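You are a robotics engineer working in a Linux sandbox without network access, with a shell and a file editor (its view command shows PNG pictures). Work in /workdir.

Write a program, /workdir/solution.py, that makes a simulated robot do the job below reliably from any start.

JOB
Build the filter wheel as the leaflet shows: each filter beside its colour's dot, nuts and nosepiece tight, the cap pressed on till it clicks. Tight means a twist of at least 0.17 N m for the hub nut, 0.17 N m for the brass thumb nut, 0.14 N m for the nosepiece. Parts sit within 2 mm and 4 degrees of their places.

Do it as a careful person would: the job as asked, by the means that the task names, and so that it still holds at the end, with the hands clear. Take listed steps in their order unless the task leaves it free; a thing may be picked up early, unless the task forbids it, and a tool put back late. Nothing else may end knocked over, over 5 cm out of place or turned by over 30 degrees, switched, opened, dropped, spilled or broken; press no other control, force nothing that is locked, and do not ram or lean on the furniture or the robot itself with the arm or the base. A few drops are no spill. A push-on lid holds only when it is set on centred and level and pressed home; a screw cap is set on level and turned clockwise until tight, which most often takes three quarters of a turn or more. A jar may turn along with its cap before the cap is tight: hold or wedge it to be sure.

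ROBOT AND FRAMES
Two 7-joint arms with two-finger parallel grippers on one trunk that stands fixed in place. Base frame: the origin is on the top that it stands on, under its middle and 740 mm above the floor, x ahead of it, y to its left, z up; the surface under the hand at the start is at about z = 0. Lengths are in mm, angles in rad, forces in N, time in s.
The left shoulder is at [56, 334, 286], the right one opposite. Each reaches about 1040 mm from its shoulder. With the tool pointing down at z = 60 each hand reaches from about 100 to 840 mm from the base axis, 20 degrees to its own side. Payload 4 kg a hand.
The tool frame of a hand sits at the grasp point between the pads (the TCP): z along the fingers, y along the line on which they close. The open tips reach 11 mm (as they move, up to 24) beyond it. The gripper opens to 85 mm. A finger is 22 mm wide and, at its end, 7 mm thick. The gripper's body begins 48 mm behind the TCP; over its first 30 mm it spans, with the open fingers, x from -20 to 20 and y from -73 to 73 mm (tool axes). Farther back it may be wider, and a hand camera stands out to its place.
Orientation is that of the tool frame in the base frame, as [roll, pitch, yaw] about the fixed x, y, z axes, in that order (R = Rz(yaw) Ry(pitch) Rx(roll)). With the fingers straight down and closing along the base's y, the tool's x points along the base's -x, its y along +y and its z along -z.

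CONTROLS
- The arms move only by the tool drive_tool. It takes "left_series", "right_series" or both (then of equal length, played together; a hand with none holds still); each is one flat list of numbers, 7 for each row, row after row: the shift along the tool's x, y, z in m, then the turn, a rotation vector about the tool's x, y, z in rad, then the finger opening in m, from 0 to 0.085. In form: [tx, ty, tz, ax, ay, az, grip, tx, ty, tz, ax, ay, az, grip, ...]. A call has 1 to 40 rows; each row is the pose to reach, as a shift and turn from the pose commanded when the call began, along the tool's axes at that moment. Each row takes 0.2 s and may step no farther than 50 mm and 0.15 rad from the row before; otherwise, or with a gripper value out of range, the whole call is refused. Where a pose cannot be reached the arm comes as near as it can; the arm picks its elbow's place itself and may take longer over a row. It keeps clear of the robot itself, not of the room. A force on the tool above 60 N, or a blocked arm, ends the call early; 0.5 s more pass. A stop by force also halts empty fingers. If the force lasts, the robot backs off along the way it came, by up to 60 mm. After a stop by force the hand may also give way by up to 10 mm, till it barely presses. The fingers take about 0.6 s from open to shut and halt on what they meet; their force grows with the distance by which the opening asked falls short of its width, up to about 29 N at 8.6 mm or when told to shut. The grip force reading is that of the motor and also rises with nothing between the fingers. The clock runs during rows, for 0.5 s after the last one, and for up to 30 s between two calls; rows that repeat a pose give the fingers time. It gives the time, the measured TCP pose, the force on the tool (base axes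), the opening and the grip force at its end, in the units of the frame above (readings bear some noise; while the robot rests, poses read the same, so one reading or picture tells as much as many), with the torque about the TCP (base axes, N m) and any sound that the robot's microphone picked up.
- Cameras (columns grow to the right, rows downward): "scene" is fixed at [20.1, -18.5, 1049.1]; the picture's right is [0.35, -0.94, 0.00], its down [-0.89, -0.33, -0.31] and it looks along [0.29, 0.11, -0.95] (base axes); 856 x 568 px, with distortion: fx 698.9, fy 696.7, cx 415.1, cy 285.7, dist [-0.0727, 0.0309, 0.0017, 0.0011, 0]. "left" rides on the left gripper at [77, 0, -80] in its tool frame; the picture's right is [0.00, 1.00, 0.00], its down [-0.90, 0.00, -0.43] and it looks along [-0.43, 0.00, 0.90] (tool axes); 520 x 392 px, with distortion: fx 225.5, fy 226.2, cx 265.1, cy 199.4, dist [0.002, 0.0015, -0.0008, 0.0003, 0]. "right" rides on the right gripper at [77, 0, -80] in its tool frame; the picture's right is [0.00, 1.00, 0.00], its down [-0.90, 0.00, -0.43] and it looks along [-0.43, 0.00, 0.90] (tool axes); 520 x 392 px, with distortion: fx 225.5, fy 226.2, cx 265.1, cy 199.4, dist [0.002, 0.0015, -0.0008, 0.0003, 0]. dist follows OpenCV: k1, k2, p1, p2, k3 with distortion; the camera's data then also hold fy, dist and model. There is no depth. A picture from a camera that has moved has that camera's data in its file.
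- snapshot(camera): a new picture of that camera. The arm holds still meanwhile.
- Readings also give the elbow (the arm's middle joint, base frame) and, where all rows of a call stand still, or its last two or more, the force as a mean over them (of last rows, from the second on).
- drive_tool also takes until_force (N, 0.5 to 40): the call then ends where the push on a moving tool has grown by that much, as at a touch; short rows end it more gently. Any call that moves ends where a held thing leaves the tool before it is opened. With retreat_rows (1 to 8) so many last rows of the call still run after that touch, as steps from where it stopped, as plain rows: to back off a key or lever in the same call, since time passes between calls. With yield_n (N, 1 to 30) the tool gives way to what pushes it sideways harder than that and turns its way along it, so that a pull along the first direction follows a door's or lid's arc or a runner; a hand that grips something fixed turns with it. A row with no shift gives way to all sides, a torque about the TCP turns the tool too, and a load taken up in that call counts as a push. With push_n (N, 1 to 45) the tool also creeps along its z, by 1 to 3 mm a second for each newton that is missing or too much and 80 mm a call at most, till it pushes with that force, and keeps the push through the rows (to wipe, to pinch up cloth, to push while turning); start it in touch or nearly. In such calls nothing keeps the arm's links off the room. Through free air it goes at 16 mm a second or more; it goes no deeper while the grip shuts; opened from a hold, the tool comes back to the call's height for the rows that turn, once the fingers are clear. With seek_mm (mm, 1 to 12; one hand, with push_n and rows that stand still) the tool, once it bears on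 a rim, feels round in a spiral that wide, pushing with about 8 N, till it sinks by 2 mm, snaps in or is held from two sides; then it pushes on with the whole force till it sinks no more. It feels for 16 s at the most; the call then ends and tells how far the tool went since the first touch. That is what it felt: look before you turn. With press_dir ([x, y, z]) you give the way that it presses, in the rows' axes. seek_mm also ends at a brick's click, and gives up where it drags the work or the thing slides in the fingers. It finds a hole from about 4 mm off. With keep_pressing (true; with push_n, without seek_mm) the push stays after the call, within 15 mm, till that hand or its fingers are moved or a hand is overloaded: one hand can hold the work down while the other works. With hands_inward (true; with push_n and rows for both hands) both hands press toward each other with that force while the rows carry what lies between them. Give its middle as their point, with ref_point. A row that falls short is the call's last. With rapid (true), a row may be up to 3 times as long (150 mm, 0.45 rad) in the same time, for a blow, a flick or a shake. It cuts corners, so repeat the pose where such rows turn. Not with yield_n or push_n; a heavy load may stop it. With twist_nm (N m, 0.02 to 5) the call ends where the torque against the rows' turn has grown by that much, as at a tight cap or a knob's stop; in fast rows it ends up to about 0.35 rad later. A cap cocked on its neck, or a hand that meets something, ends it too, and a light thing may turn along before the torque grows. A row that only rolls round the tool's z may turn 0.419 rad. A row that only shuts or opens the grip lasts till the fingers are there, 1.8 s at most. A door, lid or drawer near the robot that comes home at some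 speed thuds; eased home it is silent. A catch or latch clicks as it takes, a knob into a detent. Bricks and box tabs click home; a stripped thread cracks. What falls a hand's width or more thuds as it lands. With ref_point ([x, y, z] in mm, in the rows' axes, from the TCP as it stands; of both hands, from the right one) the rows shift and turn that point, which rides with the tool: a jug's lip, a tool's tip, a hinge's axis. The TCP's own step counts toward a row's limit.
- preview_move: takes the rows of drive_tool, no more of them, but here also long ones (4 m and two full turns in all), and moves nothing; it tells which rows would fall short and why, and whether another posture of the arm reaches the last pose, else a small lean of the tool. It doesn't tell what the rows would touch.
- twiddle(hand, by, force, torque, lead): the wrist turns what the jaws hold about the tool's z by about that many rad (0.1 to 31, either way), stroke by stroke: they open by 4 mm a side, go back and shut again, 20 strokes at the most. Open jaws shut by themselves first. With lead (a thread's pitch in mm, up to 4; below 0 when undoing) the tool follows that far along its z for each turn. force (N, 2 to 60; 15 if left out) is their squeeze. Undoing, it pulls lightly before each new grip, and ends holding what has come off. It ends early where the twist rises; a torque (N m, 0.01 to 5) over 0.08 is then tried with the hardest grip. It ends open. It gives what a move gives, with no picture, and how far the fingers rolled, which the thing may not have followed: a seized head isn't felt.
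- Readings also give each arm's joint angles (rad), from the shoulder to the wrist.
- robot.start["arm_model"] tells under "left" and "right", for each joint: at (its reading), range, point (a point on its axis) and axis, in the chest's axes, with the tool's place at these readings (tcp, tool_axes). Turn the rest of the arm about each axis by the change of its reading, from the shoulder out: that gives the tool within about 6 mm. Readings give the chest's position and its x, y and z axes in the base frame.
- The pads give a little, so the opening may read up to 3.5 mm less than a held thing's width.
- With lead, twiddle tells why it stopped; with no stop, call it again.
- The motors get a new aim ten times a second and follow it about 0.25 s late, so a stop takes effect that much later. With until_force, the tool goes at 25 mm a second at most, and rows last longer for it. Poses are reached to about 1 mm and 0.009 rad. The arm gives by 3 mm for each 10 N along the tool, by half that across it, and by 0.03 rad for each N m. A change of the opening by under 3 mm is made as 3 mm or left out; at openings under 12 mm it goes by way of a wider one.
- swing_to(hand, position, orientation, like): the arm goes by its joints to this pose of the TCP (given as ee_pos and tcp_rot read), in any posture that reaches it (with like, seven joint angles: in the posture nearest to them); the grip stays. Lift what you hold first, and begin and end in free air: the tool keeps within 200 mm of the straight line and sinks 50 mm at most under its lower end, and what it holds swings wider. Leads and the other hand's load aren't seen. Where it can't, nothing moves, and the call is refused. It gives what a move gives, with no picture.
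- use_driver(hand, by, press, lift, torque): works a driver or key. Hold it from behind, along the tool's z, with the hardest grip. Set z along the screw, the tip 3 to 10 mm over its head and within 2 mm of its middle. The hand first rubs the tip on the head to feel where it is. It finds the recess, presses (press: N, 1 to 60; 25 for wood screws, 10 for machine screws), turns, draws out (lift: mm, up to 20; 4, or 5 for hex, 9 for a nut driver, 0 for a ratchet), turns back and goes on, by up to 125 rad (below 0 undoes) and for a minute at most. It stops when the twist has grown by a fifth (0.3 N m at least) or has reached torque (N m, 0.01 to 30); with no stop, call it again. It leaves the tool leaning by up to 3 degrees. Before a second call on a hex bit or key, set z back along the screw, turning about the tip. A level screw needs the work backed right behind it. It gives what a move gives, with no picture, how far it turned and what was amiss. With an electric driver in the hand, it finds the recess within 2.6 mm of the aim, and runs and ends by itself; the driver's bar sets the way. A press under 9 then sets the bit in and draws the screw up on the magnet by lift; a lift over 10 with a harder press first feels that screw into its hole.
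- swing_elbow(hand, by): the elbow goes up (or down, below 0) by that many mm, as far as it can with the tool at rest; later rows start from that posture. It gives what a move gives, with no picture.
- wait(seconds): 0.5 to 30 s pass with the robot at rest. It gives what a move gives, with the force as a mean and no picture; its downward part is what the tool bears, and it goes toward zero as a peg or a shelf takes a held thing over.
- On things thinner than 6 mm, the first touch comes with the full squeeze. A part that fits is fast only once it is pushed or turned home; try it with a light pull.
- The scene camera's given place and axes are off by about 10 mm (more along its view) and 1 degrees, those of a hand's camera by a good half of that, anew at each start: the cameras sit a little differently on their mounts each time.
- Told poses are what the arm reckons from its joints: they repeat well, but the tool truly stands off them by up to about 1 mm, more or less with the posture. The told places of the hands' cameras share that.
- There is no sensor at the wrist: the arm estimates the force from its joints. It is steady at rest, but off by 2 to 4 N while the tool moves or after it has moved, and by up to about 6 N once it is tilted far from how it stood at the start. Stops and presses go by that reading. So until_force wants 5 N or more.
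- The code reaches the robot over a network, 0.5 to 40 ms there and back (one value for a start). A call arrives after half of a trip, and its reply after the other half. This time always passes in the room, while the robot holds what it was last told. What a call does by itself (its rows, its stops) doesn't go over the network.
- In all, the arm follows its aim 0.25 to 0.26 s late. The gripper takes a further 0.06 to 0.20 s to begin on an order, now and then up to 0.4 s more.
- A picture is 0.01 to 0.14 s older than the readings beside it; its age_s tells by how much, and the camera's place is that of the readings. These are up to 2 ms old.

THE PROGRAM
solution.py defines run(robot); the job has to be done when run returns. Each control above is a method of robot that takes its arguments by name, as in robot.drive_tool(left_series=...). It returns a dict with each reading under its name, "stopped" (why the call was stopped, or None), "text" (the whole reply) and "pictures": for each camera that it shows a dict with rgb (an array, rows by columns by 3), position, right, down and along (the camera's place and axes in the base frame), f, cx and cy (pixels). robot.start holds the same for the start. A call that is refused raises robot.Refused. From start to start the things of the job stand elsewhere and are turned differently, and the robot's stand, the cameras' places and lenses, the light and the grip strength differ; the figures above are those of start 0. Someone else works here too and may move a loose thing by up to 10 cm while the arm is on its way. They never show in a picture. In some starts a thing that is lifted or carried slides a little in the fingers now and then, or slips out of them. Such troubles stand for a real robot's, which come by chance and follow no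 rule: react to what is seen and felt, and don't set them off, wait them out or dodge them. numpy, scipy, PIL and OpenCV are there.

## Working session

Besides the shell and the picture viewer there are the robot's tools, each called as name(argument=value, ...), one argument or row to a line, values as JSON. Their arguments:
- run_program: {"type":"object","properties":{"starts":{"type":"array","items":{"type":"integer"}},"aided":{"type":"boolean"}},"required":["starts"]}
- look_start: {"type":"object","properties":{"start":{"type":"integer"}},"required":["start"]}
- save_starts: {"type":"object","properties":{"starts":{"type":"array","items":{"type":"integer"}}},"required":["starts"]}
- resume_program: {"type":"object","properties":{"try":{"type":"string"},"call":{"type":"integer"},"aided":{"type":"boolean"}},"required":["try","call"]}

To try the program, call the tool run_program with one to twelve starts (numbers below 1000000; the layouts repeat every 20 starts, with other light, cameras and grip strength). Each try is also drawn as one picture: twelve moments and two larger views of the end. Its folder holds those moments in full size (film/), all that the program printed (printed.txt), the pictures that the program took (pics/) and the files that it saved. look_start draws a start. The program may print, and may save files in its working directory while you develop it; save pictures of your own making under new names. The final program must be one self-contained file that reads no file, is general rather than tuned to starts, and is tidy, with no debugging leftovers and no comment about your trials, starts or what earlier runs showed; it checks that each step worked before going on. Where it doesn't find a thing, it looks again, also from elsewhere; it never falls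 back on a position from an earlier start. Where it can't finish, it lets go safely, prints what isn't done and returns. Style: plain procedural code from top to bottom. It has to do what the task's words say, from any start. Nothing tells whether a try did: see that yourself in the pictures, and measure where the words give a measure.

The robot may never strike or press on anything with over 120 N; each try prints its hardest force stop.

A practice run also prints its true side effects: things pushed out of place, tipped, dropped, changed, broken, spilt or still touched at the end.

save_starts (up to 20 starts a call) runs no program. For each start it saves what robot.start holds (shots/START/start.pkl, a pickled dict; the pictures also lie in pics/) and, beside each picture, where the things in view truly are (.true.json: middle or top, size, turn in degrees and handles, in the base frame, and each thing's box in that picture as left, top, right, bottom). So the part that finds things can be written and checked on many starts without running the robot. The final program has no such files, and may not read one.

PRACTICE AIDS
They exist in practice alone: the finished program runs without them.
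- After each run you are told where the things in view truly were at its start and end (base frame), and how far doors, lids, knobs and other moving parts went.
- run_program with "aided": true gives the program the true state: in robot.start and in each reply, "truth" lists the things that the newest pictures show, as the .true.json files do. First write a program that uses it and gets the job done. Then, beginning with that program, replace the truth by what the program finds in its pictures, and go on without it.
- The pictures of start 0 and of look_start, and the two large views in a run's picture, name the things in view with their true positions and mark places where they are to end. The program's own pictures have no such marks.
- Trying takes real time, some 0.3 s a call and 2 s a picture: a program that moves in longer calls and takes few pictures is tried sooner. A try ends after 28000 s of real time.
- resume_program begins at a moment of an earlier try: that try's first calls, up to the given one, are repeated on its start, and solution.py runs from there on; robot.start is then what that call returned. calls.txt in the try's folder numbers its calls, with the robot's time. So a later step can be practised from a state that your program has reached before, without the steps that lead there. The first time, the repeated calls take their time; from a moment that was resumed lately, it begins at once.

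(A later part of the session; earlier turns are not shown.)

```bash
cd /workdir && ls && cat mk.sh && wc -l src/*.py && cat src/10_head.py src/20_plan.py
```

```text
__pycache__
dev
mk.sh
pics
runs
shots
solution.py
src
src_016
src_018
src_021
src_022
start0
v
#!/bin/bash
# usage: mk.sh files... -> solution.py
cat "$@" > solution.py && python3 -m py_compile solution.py && echo ok $(wc -l < solution.py) lines
  140 src/10_head.py
  368 src/20_plan.py
  129 src/30_move.py
  351 src/40_see.py
   96 src/45_fallen.py
  208 src/50_know.py
  453 src/60_work.py
 1745 total
"""Builds the filter wheel with two arms and their hand cameras.

Lengths are in mm, angles in rad. A pose is a 4 x 4 matrix in the base frame. A part's own
frame has its origin in the middle of its foot; the keyed parts have the shaft's flat towards +y.
"""
import cv2
import numpy as np
from scipy.spatial.transform import Rotation

# ---------------------------------------------------------------- the robot

HANDS = ("left", "right")
OTHER = {"left": "right", "right": "left"}
SIDE = {"left": 1, "right": -1}
SHOULDER = {hand: np.array([60.0, 335.0 * SIDE[hand], 286.0]) for hand in HANDS}
UPPER_ARM, FOREARM, WRIST_TO_TCP = 421.0, 314.0, 309.0
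# The robot's columns and mast as upright cylinders: x, y, radius, bottom, top.
ROBOT_BULK = np.array([(60, 332, 52, 0, 700), (60, -332, 52, 0, 700), (0, 0, 53, 0, 75),
                       (44, 0, 38, 75, 108), (0, 0, 32, 75, 200), (-40, 0, 32, 200, 330),
                       (-75, 0, 32, 330, 480)], float)
# The corners of the stretch of table on which parts are looked for.
TABLE = ((20, -620), (700, 620))
# The room's edge: no wall on the right is nearer than this y, no leaflet leans at the back nearer than this x.
WALL, LEAFLET_FOOT = -500, 460

# ---------------------------------------------------------------- the parts

FILTERS = {"red filter": -90, "orange filter": -30, "yellow filter": 30,
           "green filter": 90, "blue filter": 150, "purple filter": 210}
# The hues of the coloured parts (of the base: its window) and their leeway, in degrees.
HUE = {"red filter": (2, 10), "orange filter": (23, 11), "yellow filter": (48, 13), "green filter": (123, 30),
       "blue filter": (-138, 24), "purple filter": (-86, 24), "cap": (48, 13), "thumb nut": (42, 18),
       "cover": (3, 12), "base": (-125, 25)}
# Each part as upright cylinders in its own frame, its body first: x, y, radius, bottom, top.
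BULK = {name: np.array(pieces, float) for name, pieces in {
    "base": [(x * (82 - r), y * (68 - r), r, 0, 18) for r in (66, 48, 30, 14) for x in (-1, 1) for y in (-1, 1)]
    + [(x, 0, *piece) for x in (-72, 0, 72) for piece in ((6, 18, 51), (3.5, 51, 61))],
    "carousel": [(0, 0, 58, 0, 6), (0, 0, 11, 6, 18)],
    "keeper": [(0, 0, 56, 0, 3), (0, 0, 11, 3, 13)],
    "cover": [(0, 0, 63, 0, 28), (0, 0, 17, 28, 48.5), (0, -40, 18, 28, 33.5), (72, 0, 9, 0, 28), (-72, 0, 9, 0, 28)],
    "hub nut": [(0, 0, 11, 3.5, 11), (0, 0, 8, 0, 3.5)],
    "thumb nut": [(0, 0, 11, 4, 12), (0, 0, 8, 0, 4)],
    "nosepiece": [(0, 0, 15.5, 12, 40), (0, 0, 18, 4.2, 12), (0, 0, 14.5, 0, 4.2)],
    "cap": [(0, 0, 19, 0, 14)],
    **{name: [(0, 0, 14, 5, 16.5), (0, 0, 11.8, 0, 5)] for name in FILTERS},
}.items()}
# Where the fingers take a part: its width there, and the height of their tips over its foot.
GRIP = {"carousel": (22, 7.5), "keeper": (22, 4), "cover": (34, 35), "hub nut": (22, 2),
        "thumb nut": (22, 2.5), "nosepiece": (31, 25), "cap": (38, 3),
        **{name: (28, 6.5) for name in FILTERS}}
# The leaflet's steps: the part, the part that it goes onto, and its place there (x, y, z, turn).
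STEPS = [("carousel", "base", (0, 0, 20, 0))]
STEPS += [(name, "carousel", (40 * np.cos(turn), 40 * np.sin(turn), 1, turn)) for name, turn in
          [(colour + " filter", np.radians(FILTERS[colour + " filter"]))
           for colour in ("red", "orange", "yellow", "purple", "blue", "green")]]
STEPS += [("keeper", "base", (0, 0, 38, 0)), ("hub nut", "base", (0, 0, 50.7, 0)), ("cover", "base", (0, 0, 18, 0)),
          ("thumb nut", "cover", (72, 0, 28, 0)), ("thumb nut", "cover", (-72, 0, 28, 0)),
          ("nosepiece", "cover", (0, -40, 29.3, 0)), ("cap", "nosepiece", (0, 0, 28.5, 0))]
# How far above its place a part first meets its mate, and where it rests before it is screwed or pressed home.
ENTRY = {"carousel": (31, 0), "keeper": (13, 0), "cover": (15, 0), "hub nut": (10.5, 5.5), "thumb nut": (12, 5.5),
         "nosepiece": (5, 2.5), "cap": (11.5, 1.5), **{name: (5, 0) for name in FILTERS}}
# The twist that makes the threaded parts tight, in N m, and the pitch of their threads.
TIGHT = {"hub nut": 0.17, "thumb nut": 0.17, "nosepiece": 0.14}
PITCH = 0.85

# ---------------------------------------------------------------- what the program knows

readings = {}                                     # the robot's newest readings
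sounds = []                                       # what the microphone has picked up
overloads = []                                    # the calls that the robot ended for too great a force
opening = {hand: 85.0 for hand in HANDS}          # the opening asked of each gripper
offset = {hand: np.zeros(3) for hand in HANDS}    # what makes the arms agree on where the base is
mount = {}                                        # each camera's pose in its tool frame
balance = {}                                      # the gains that make the table grey, by camera
held = {hand: None for hand in HANDS}             # (name, pose in the tool frame)
breadth = {}                                      # each held part's width between the fingers
sighting = {}                                     # where the camera saw each held part when it was taken
things = []                                       # the loose parts: name, pose, lost, failed grasps
fitted = []                                       # the parts on the base: (name, pose on the base)


class Slipped(Exception):
    """The held part has left the fingers."""


# ---------------------------------------------------------------- geometry

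def wrap(angle):
    return (angle + np.pi) % (2 * np.pi) - np.pi


def frame(position=(0, 0, 0), turn=(0, 0, 0)):
    pose = np.eye(4)
    pose[:3, :3] = cv2.Rodrigues(np.array(turn, float))[0]
    pose[:3, 3] = position
    return pose


def upright(x, y, z=0.0, yaw=0.0):
    return frame((x, y, z), (0, 0, yaw))


def shifted(pose, shift):
    return frame(shift) @ pose


def apply(pose, points):
    return points @ pose[:3, :3].T + pose[:3, 3]


def heading(pose):
    return np.arctan2(pose[1, 0], pose[0, 0])


def tilt_of(pose):
    return np.arccos(np.clip(pose[2, 2], -1, 1))


def standing(pose):
    return pose[2, 3] < 4 and tilt_of(pose) < 0.04


def turn_of(pose):
    return Rotation.from_matrix(pose[:3, :3]).as_rotvec()


def apart(one, other):
    return np.linalg.norm(one[:2, 3] - other[:2, 3])


def tool_down(position, yaw, lean=0.0):
    """The tool with its fingers down and its camera towards yaw; the wrist leans that way too."""
    return frame(position, (0, 0, yaw)) @ frame(turn=(0, lean, 0)) @ np.diag([1.0, -1, -1, 1])


def tip_reach(width):
    """How far the finger tips stand beyond the TCP at this opening."""
    return np.sqrt(57.5 ** 2 - (width / 2 - 5.5) ** 2) - 33


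# ---------------------------------------------------------------- reach and clearance

def wrist_of(hand, pose):
    """Where the wrist is for a tool pose, seen from the shoulder."""
    return pose[:3, 3] - WRIST_TO_TCP * pose[:3, 2] - SHOULDER[hand]


def bearing(vector):
    return np.arctan2(vector[1], vector[0])


def twist(hand, pose):
    """How far the wrist is rolled from its middle, where the camera faces away from the shoulder."""
    return wrap(heading(pose) - bearing(wrist_of(hand, pose)))


def arm_shape(hand, pose):
    """The elbow-up joint angles for a tool pose (roughly), and how far the wrist is from the shoulder."""
    wrist = wrist_of(hand, pose)
    span, way = np.linalg.norm(wrist), bearing(wrist)
    side = np.clip(span, 110, 730)
    bend = np.pi - np.arccos((UPPER_ARM ** 2 + FOREARM ** 2 - side ** 2) / (2 * UPPER_ARM * FOREARM))
    lift = np.arccos(wrist[2] / span) - np.arccos((UPPER_ARM ** 2 + side ** 2 - FOREARM ** 2) / (2 * UPPER_ARM * side))
    forearm = [np.sin(lift + bend) * np.cos(way), np.sin(lift + bend) * np.sin(way), np.cos(lift + bend)]
    flex = np.arccos(np.clip(pose[:3, 2] @ forearm, -1, 1))
    return np.array([-SIDE[hand] * way, lift, 0, bend, 0, flex, -SIDE[hand] * twist(hand, pose)]), span


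def in_reach(hand, pose, spare=0.0):
    """Whether the arm has a pose within its joints' ranges; the tool can lean far only in the arm's own plane."""
    joints, span = arm_shape(hand, pose)
    outward, sideways, _ = pose[:3, 2] @ upright(0, 0, 0, bearing(wrist_of(hand, pose)))[:3, :3]
    return (252 + spare < span < 705 - spare and joints[5] < 1.95 and abs(joints[6]) < 2.75
            and abs(sideways) + 0.75 * min(outward, 0) < 0.3)


def hand_balls(width):
    """The gripper, its camera and the wrist as balls in the tool frame: x, y, z, radius."""
    tip, half = tip_reach(width), width / 2
    balls = [(0, 0, -80, 40), (0, 0, -130, 46), (0, 0, -190, 46), (0, 0, -250, 46), (0, 0, -309, 52),
             (80, 0, -84, 25), (48, 0, -92, 18), (50, 22, -168, 36), (50, -22, -168, 36)]
    for sign in (1, -1):
        balls += [(x, sign * (half + 3.5), tip - back, 5.5) for x in (-6, 6) for back in (5.5, 16, 27)]
        balls += [(0, sign * (half + 13), tip - 50, 14), (0, sign * (0.45 * half + 35), -48, 20)]
    return np.array(balls, float)


def part_balls(name, grasp):
    """The rims of a held part as balls in the tool frame."""
    rims = [(x + (radius - 2) * np.cos(angle), y + (radius - 2) * np.sin(angle), z)
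            for x, y, radius, bottom, top in BULK[name] for z in (bottom + 2, top - 2) for angle in np.arange(12) * np.pi / 6]
    return np.c_[apply(grasp, np.array(rims)), np.full(len(rims), 2.0)]


def height_of(name):
    return BULK[name][:, 4].max()


def bulk_of(name, pose):
    """Upright cylinders round the pieces of a part, however it lies."""
    x, y, radius, bottom, top = BULK[name].T
    middles, length = apply(pose, np.c_[x, y, (bottom + top) / 2]), (top - bottom) / 2
    tilt = np.hypot(*pose[:2, 2])
    half = radius * tilt + length * abs(pose[2, 2])
    return np.c_[middles[:, :2], np.hypot(radius, length * tilt), middles[:, 2] - half, middles[:, 2] + half]


def middle_of(name, pose):
    return pose[:3, 3] + pose[:3, 2] * height_of(name) / 2


def bottom_of(name, pose):
    return bulk_of(name, pose)[:, 3].min()


def scene(but=None):
    """The name and pose of all that stands on the table or on the base."""
    parts = [(thing["name"], thing["pose"]) for thing in things if thing is not but]
    return parts + [(name, pose @ place) for base, pose in parts if base == "base" for name, place in fitted]


def obstacles(but=None):
    return np.vstack([ROBOT_BULK] + [bulk_of(name, pose) for name, pose in scene(but)])


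def gaps(points, bulk):
    """How far each point is from the nearest of the cylinders."""
    across = np.linalg.norm(points[:, None, :2] - bulk[:, :2], axis=2) - bulk[:, 2]
    along = np.maximum(bulk[:, 3] - points[:, 2:], points[:, 2:] - bulk[:, 4])
    return (np.hypot(np.maximum(across, 0), np.maximum(along, 0)) + np.minimum(np.maximum(across, along), 0)).min(1)


def clearance(poses, balls, bulk):
    """The least gap between the balls, carried through the poses, and the cylinders."""
    return (gaps(np.vstack([apply(pose, balls[:, :3]) for pose in poses]), bulk) - np.tile(balls[:, 3], len(poses))).min()


def beyond(points, radii=0.0):
    """How far balls reach into the room's edge: the wall on the right, the leaflet leaning at the back."""
    x, y, z = points.T
    return radii + np.maximum(WALL - y, np.minimum(x - 0.7 * z - LEAFLET_FOOT, 330 - np.abs(y)))


def trespass(pose, balls):
    return max(beyond(apply(pose, balls[:, :3]), balls[:, 3]).max(), 0)


def sweep(hand, start, end, step=32.0, detour=(0, 0)):
    """Poses from start to end, round the shoulder, with the wrist rolling through its middle."""
    ends = []
    for pose in (start, end):
        out = pose[:2, 3] - SHOULDER[hand][:2]
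        yaw = bearing(out) + wrap(heading(pose) - twist(hand, pose) - bearing(out)) + twist(hand, pose)
        lean = turn_of(np.linalg.inv(tool_down((0, 0, 0), yaw)) @ pose)
        ends.append(np.r_[np.linalg.norm(out), bearing(out), pose[2, 3], yaw, lean])
    change = ends[1] - ends[0]
    length = np.linalg.norm([change[0], change[1] * max(ends[0][0], ends[1][0]), change[2]])
    turning = abs(change[3]) + np.linalg.norm(change[4:])
    count = int(np.ceil(max((length + 2 * np.linalg.norm(detour)) / step, turning / 0.12, 1)))
    poses = []
    for share in np.arange(1, count + 1) / count:
        radius, way, z, yaw, *lean = ends[0] + change * share
        place = SHOULDER[hand][:2] + radius * np.array([np.cos(way), np.sin(way)])
        poses.append(tool_down((*(place + np.sin(np.pi * share) * np.array(detour)), z), yaw) @ frame(turn=lean))
    return poses


def line(start, end, step=32.0):
    """Poses on the straight way from start to end."""
    shift, turn = end[:3, 3] - start[:3, 3], turn_of(np.linalg.inv(start) @ end)
    count = int(np.ceil(max(np.linalg.norm(shift) / step, np.linalg.norm(turn) / 0.12, 1)))
    return [shifted(start, shift * k / count) @ frame(turn=turn * k / count) for k in range(1, count + 1)]


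def loaded_balls(hand):
    balls = hand_balls(opening[hand])
    return np.vstack([balls, part_balls(*held[hand])]) if held[hand] else balls


def headroom(hand, pose):
    """How far the hand has to rise from this pose to pass, with its load, over all parts."""
    balls = loaded_balls(hand)
    ceiling = max([61.0] + list(obstacles()[len(ROBOT_BULK):, 4])) + 12
    return max(ceiling - (apply(pose, balls[:, :3])[:, 2] - balls[:, 3]).min(), 0)


def high_route(hand, start, goal):
    """A way over the top of all parts; it comes from the open middle of the table to the mast and the leaflet."""
    balls, bulk = loaded_balls(hand), obstacles()
    overs = []
    for pose in (start, goal):
        rise = headroom(hand, pose)
        overs.append([shifted(pose, (0, 0, rise)), shifted(pose, (0.7 * rise, 0, rise)),
                      shifted(pose, (np.clip(pose[0, 3], 240, LEAFLET_FOOT - 70) - pose[0, 3], 0, rise))])
    best = None
    for leave, arrive in sorted(np.ndindex(3, 3), key=sum):
        first, last = overs[0][leave], overs[1][arrive]
        up = line(start, overs[0][min(leave, 1)]) + (line(overs[0][1], first) if leave == 2 else [])
        down = (line(last, overs[1][1]) if arrive == 2 else []) + line(overs[1][min(arrive, 1)], goal)
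        way = up + sweep(hand, first, last) + down
        gap = min(clearance(way, balls, ROBOT_BULK), 20)
        if leave or arrive:
            gap = min(gap, 20 + clearance(way, balls, bulk)) - 1
        gap -= 50 * (not all(in_reach(hand, pose, -6) for pose in way)) + sum(trespass(pose, balls) for pose in way) / 20
        if best is None or gap > best[0]:
            best = gap, way
        if gap >= 19:
            break
    return best[1]


def lowest_pass(hand, pose, bulk):
    """The least height of the TCP at which the hand and its load, turned as in this pose, pass over what stands there."""
    name, grasp = held[hand]
    balls, pieces = hand_balls(opening[hand]), bulk_of(name, pose @ grasp)
    centres = apply(pose, balls[:, :3])
    discs = np.vstack([np.c_[centres[:, :2], balls[:, 3], centres[:, 2] - balls[:, 3]], pieces[:, :4]])
    under = np.linalg.norm(discs[:, None, :2] - bulk[:, :2], axis=2) < discs[:, None, 2] + bulk[:, 2] + 9
    over_table = height_of(name) - GRIP[name][1] + 5 - pieces[:, 3].min()
    return pose[2, 3] + np.where(under, bulk[:, 4] + 8 - discs[:, None, 3], over_table).max(initial=over_table)


def low_route(hand, start, goal):
    """A way that keeps the load low and, where it can, takes it round the other parts; None if there is none."""
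    balls, bulk = loaded_balls(hand), obstacles()[len(ROBOT_BULK):]
    depths = [(end, trespass(end, balls)) for end in (start, goal)]
    nearest = min(clearance([start, goal], balls, ROBOT_BULK) - 2, 15)
    options = []
    for detour in np.ndindex(5, 5):
        way = [start] + sweep(hand, start, goal, 20, min(apart(start, goal) / 4, 55) * (np.array(detour) - 2))
        floors = np.array([lowest_pass(hand, pose, bulk) for pose in way])
        floors[[0, -1]] = np.maximum(floors[[0, -1]], (start[2, 3], goal[2, 3]))
        rows_off = np.abs(np.subtract.outer(np.arange(len(way)), np.arange(len(way))))
        heights = (floors - 20 * np.maximum(rows_off - 1, 0)).max(1)
        way = [shifted(pose, (0, 0, height - pose[2, 3])) for pose, height in zip(way, heights)]
        steps = [apart(one, other) for one, other in zip(way, way[1:])]
        options.append((np.dot(steps, [(pose @ held[hand][1])[2, 3] for pose in way[1:]]), way))
    for _, way in sorted(options, key=lambda option: option[0]):
        allowed = [max(max(depth - 0.5 * apart(end, pose), 0) for end, depth in depths) + 3 for pose in way]
        if all(in_reach(hand, pose, -6) and trespass(pose, balls) < depth for pose, depth in zip(way, allowed)):
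            if clearance(way, balls, ROBOT_BULK) > nearest:
                return line(start, way[0], 20) + way[1:] + line(way[-1], goal, 20)
    return None


def route(hand, start, goal):
    """A load is carried low, so that it has not far to fall, provided that all that stands in its way is known."""
    return held[hand] and not missing() and low_route(hand, start, goal) or high_route(hand, start, goal)


# ---------------------------------------------------------------- choosing a hand and a grasp

WIDER, LOOSER = 20, 7                      # how much the fingers open beyond a part's width to take it and to let go
LEANS = (0, 6, 12, 18, 24, 30, 35, 40, -10, -20)   # in degrees; leaning out, a hand reaches nearer to its own shoulder


def grasp_pose(name, pose, yaw, lean=0.0):
    """The tool's pose with its finger tips beside the part."""
    width, height = GRIP[name]
    aside = np.clip(20 * lean, -6, 6)
    tips = pose[:3, 3] + (0, 0, height + (11 - abs(aside)) * abs(np.sin(lean)))
    return tool_down(tips, yaw, lean) @ frame((-aside, 0, -tip_reach(width)))


def grasp_cost(hand, goal, width, bulk, least_gap=1.5):
    """How awkward it is to bring the fingers, opened to this width, down to the goal."""
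    way = [shifted(goal, (0, 0, rise)) for rise in (0, 15, 35, 70)]
    if not (in_reach(hand, way[0]) and in_reach(hand, way[-1])):
        return np.inf
    balls = hand_balls(width)
    gap = clearance(way, balls, bulk)
    if gap < least_gap or trespass(goal, balls) > 100:
        return np.inf
    return (0.5 * twist(hand, goal) ** 2 + 8 / gap + trespass(goal, balls) / 15 + max(arm_shape(hand, goal)[1] - 600, 0) / 50
            + max(-SIDE[hand] * goal[1, 3] - 120, 0) / 100)


def best_grasp(hand, thing, goal, leans=(0,), keep_turn=False):
    """The cheapest way for a hand to take a thing to the goal.

    Gives its cost, the hand, the tool's lean, and the tool's yaw at the thing and at the goal.
    With keep_turn the thing has to arrive turned as the goal is.
    """
    name, start = thing["name"], thing["pose"]
    width, bulk = GRIP[name][0], obstacles(but=thing)
    turns = np.radians(np.arange(0, 360, 15))
    takes, gives = heading(start) + turns, heading(goal) + turns
    penalty = sum(4 + 2 * np.cos(takes - yaw) for failed, yaw in thing["failed"] if failed == hand)
    best = (np.inf, hand, 0, 0, 0)
    for lean in np.radians(leans):
        taking = [grasp_cost(hand, grasp_pose(name, start, yaw, lean), width + WIDER, bulk) for yaw in takes]
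        taking = np.array(taking) + penalty + 6 * abs(lean)
        if taking.min() < best[0]:
            giving = [grasp_cost(hand, grasp_pose(name, goal, yaw, lean), width + LOOSER, bulk) for yaw in gives]
            costs = np.add.outer(taking, giving)
            if keep_turn:
                costs[~np.eye(len(turns), dtype=bool)] = np.inf
            take, give = np.unravel_index(costs.argmin(), costs.shape)
            best = min(best, (costs[take, give], hand, lean, takes[take], gives[give]))
    return best


def free_spots(name, near, but=None):
    """Places on the table with room for the part and the fingers, the handiest first."""
    spots = np.array([(x, y) for x in range(170, 591, 20) for y in range(-400, 441, 20)], float)
    bulk = obstacles(but)
    radius = (np.hypot(*BULK[name].T[:2]) + BULK[name][:, 2]).max()
    room = (np.linalg.norm(spots[:, None] - bulk[:, :2], axis=2) - bulk[:, 2]).min(1) - radius
    room = np.minimum(room, LEAFLET_FOOT + 15 - radius - spots[:, 0] + 3 * np.maximum(np.abs(spots[:, 1]) - 330, 0))
    ranks = np.linalg.norm(spots - near[:2, 3], axis=1) - 5 * np.minimum(room, 45)
    return [upright(*spots[index]) for index in np.argsort(ranks) if room[index] > 12]


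def plan(thing, seat):
    """How to take a thing to its seat: a grasp, and a free spot if it has to be set down and taken anew on the way."""
    keyed = thing["name"] in KEYED
    options = [(best_grasp(hand, thing, seat, keep_turn=keyed), None) for hand in HANDS]
    if min(grasp[0] for grasp, _ in options) > 12:
        for spot in free_spots(thing["name"], seat, but=thing)[:120:6]:
            onward = min(best_grasp(hand, {**thing, "pose": spot, "failed": []}, seat, keep_turn=keyed)[0] for hand in HANDS)
            if onward < 12 and apart(spot, thing["pose"]) > 30:
                cost, *grasp = min(best_grasp(hand, thing, spot, LEANS) for hand in HANDS)
                options.append(((cost + onward + 3, *grasp), spot))
                if sum(np.isfinite(grasp[0]) for grasp, _ in options[2:]) == 3:
                    break
    return min(options, key=lambda option: option[0][0])


# ---------------------------------------------------------------- planning to stand a fallen part up

STEEPEST = (-60, 25)                       # how far the tool leans either way to set a part down, in degrees


def tip_corners(pose, width):
    return apply(pose, np.array([(x, y * (width / 2 + 3), tip_reach(width)) for x in (-11, 11) for y in (-1, 1)]))


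def pad_cover(tip, points):
    """How well the pads cover a line, given by its points in the tool frame, in square mm."""
    depth = np.minimum(11 - np.abs(points[:, 0]), tip - points[:, 2])
    return np.clip(depth, 0, 4).mean() * np.linalg.norm(points[-1] - points[0])


def turning_lean(grasp):
    """The tool's lean that has a held part most nearly upright, and the tilt that is left, in degrees."""
    upright_at = np.degrees(np.arctan2(-grasp[0, 2], -grasp[2, 2]))
    lean = np.clip(upright_at, *STEEPEST)
    return lean, abs(upright_at - lean)


def rescue_grasps(hand, thing):
    """The ways to take a part however it lies, across its axis or by its faces: cost, hand, tool pose and width."""
    name, pose = thing["name"], thing["pose"]
    _, _, radius, bottom, top = BULK[name][int(name in KEYED)]
    bulk, axis, options = obstacles(but=thing), pose[:3, 2], []
    for yaw in bearing(axis) + np.radians(np.arange(0, 360, 15)):
        endways = abs(axis @ (-np.sin(yaw), np.cos(yaw), 0))
        if endways < 0.3:
            width, middle, line_of_touch = 2 * radius, pose[:3, 3] + axis * (bottom + top) / 2, axis * (top - bottom) / 2
        elif endways > 0.9 and name not in KEYED:
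            width, middle, line_of_touch = height_of(name), middle_of(name, pose), np.array([0, 0, 0.7 * radius])
        else:
            continue
        contacts = middle + np.outer(np.linspace(-1, 1, 9), line_of_touch)
        penalty = sum(4 + 2 * np.cos(yaw - failed) for other, failed in thing["failed"] if other == hand)
        for lean in np.radians((-15, 0, 15, 25, 35)):
            for aside, depth in np.mgrid[-8:9:4, 0:7:2].reshape(2, -1).T:
                goal = tool_down(middle, yaw, lean) @ frame((aside, 0, depth - tip_reach(width)))
                back, corners = np.linalg.inv(goal), tip_corners(goal, width)
                cover = pad_cover(tip_reach(width), apply(back, contacts))
                over_disc = name not in KEYED or apply(np.linalg.inv(pose), corners)[:, 2].min() > bottom + 0.8
                if cover > 6 and corners[:, 2].min() > 1.5 and over_disc:
                    left = turning_lean(back @ pose)[1]
                    cost = np.interp(left, (0, 25, 40, 90, 120), (0, 0.5, 3, 10, 20)) + 10 * endways if endways < 0.3 else 24 - 10 * endways
                    cost += penalty + 40 / cover + abs(aside) / 8 + abs(lean) + grasp_cost(hand, goal, width + 12, bulk, 0.7)
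                    options.append((cost, hand, goal, width))
    return [option for option in options if np.isfinite(option[0])]


def turning_way(hand, name, grasp, width, spot):
    """Poses over a spot, from the tool upright to its lean for setting the part down; the part stays a little over the table."""
    lean = np.radians(turning_lean(grasp)[0] if abs(grasp[1, 2]) < 0.5 else 0)
    way = []
    for share in np.linspace(0, 1, int(abs(lean) / 0.11) + 2):
        pose = tool_down((0, 0, 0), bearing(spot[:3, 3] - SHOULDER[hand]), share * lean)
        lowest = min(bottom_of(name, pose @ grasp), tip_corners(pose, width)[:, 2].min())
        way.append(shifted(pose, (*(spot[:2, 3] - middle_of(name, pose @ grasp)[:2]), 12 - lowest)))
    return way


def plan_rescue(thing):
    """A hand, its grasp and the width there, and the way over a free spot by which it stands the thing up; or None."""
    name, bulk = thing["name"], obstacles(but=thing)
    spots, best = free_spots(name, thing["pose"], but=thing), (np.inf, None)
    for hand in HANDS:
        for cost, _, goal, width in sorted(rescue_grasps(hand, thing), key=lambda option: option[0])[:3]:
            balls = hand_balls(width + 12)
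            for spot in spots:
                way = turning_way(hand, name, np.linalg.inv(goal) @ thing["pose"], width, spot)
                down = shifted(way[-1], (0, 0, -12))
                if (in_reach(hand, way[0], 25) and in_reach(hand, down, 28) and trespass(way[0], balls) < 1
                        and clearance(way + [down], balls, bulk) > 10):
                    total = cost + apart(spot, thing["pose"]) / 100
                    best = min(best, (total, (hand, goal, width, way)), key=lambda option: option[0])
                    break
    return best[1]
```

```bash
cd /workdir && cat src/30_move.py
```

```text
# ---------------------------------------------------------------- moving

def note(reply):
    readings.update(reply)
    if reply.get("heard"):
        sounds.append(str(reply["heard"]))
    if "passed its limit" in str(reply.get("stopped")):
        overloads.append(reply["stopped"])
    return reply


def tool(hand):
    pose = frame(readings[hand + "_ee_pos"] + offset[hand])
    pose[:3, :3] = Rotation.from_euler("xyz", readings[hand + "_tcp_rot"]).as_matrix()
    return pose


def rows(hand, poses):
    back = np.linalg.inv(tool(hand))
    series = []
    for pose in poses:
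        step = back @ pose
        series += [*(step[:3, 3] / 1000), *turn_of(step), opening[hand] / 1000]
    return {hand + "_series": [float(value) for value in series]}


def drive(robot, hand, poses, **options):
    """Plays the poses; tells whether the call ran to its end."""
    stopped = note(robot.drive_tool(**rows(hand, poses), **options))["stopped"]
    if held[hand] and ("left the tool" in str(stopped) or readings[hand + "_opening"] < breadth[hand] - 4.5):
        raise Slipped
    return not stopped


def straight(robot, hand, goal, step=32.0, **options):
    return drive(robot, hand, line(tool(hand), goal, step)[:39] + [goal], **options)


def rise(robot, hand, height, step=12.0, **options):
    return straight(robot, hand, shifted(tool(hand), (0, 0, height)), step, **options)


def set_fingers(robot, hand, width):
    opening[hand] = float(np.clip(width, 0, 85))
    drive(robot, hand, [tool(hand)] * 2)


def raise_elbow(robot, hand):
    """Rolling the wrist lets the elbow wander sideways; this brings it back over the arm's line."""
    out = wrist_of(hand, tool(hand))[:2]
    elbow = (np.array(readings[hand + "_elbow"]) - SHOULDER[hand])[:2]
    if abs(out[0] * elbow[1] - out[1] * elbow[0]) > 70 * np.linalg.norm(out):
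        note(robot.swing_elbow(hand=hand, by=150))


def swing(robot, hand, goal):
    """Goes to the goal by the joints, into the elbow-up posture."""
    try:
        note(robot.swing_to(hand=hand, position=goal[:3, 3].tolist(), like=arm_shape(hand, goal)[0].tolist(),
                            orientation=Rotation.from_matrix(goal[:3, :3]).as_euler("xyz").tolist()))
    except robot.Refused:
        return False
    return is_at(hand, goal)


def change_posture(robot, hand):
    """Swings the arm into the elbow-up posture, so high that the tool may sink on the way."""
    clear = shifted(tool(hand), (0, 0, headroom(hand, shifted(tool(hand), (0, 0, -50)))))
    if straight(robot, hand, clear, 20) and is_at(hand, clear):
        swing(robot, hand, clear)


def is_at(hand, goal):
    error = np.linalg.inv(tool(hand)) @ goal
    return np.linalg.norm(error[:3, 3]) < 5 and np.linalg.norm(turn_of(error)) < 0.04


def travel(robot, hand, goal):
    """Takes the hand over the parts to the goal; tells whether it got there."""
    for _ in range(2):
        way = [tool(hand)]
        for pose in route(hand, way[0], goal):
            if not np.allclose(way[-1], pose, atol=1e-3):
                way.append(pose)
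        way = way[1:] + [goal]
        while way:
            rolled = np.cumsum([abs(wrap(heading(b) - heading(a))) for a, b in zip([tool(hand)] + way, way)])
            count = min(int((rolled < 1.7).sum()) + 2, 38)
            leg, way = way[:count], way[count:]
            if not drive(robot, hand, leg) or not is_at(hand, leg[-1]):
                break
            raise_elbow(robot, hand)
        else:
            return True
        change_posture(robot, hand)
    return False


def rest_pose(hand):
    """High up on the hand's own side, where the upper arm stands upright and out of the other's way."""
    return tool_down((290, 490, 340), 0.4) if hand == "left" else tool_down((340, -410, 340), 0.0)


def park(robot, hand):
    goal = rest_pose(hand)
    if not is_at(hand, goal):
        travel(robot, hand, goal)
    if is_at(hand, goal) and np.abs(readings[hand + "_joint angles"] - arm_shape(hand, goal)[0]).max() > 1.5:
        swing(robot, hand, goal)


def hover(robot, hand, goal, height=40.0):
    """Takes the hand at least this high over the goal, and back so far that its camera looks straight down on it."""
    above = shifted(goal, (0, 0, height if held[hand] else max(headroom(hand, goal), height)))
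    for back in (60, 40, 20, 0):
        pose = shifted(above, -back * above[:3, 0] * (1, 1, 0))
        if in_reach(hand, pose) and clearance([pose], loaded_balls(hand), ROBOT_BULK) > 10:
            break
    if held[hand]:
        floor = max(lowest_pass(hand, way, obstacles()[len(ROBOT_BULK):]) for way in [pose] + line(pose, above, 10))
        pose[2, 3] = max(pose[2, 3], floor)
    return travel(robot, hand, pose)


def come_down(robot, hand, goal):
    """Moves level till the hand is over the goal, and then down to it."""
    above = shifted(goal, (0, 0, tool(hand)[2, 3] - goal[2, 3]))
    way = line(tool(hand), above, 25) + [above] + line(above, goal, 14)
    return drive(robot, hand, way + [goal]) and is_at(hand, goal)
```

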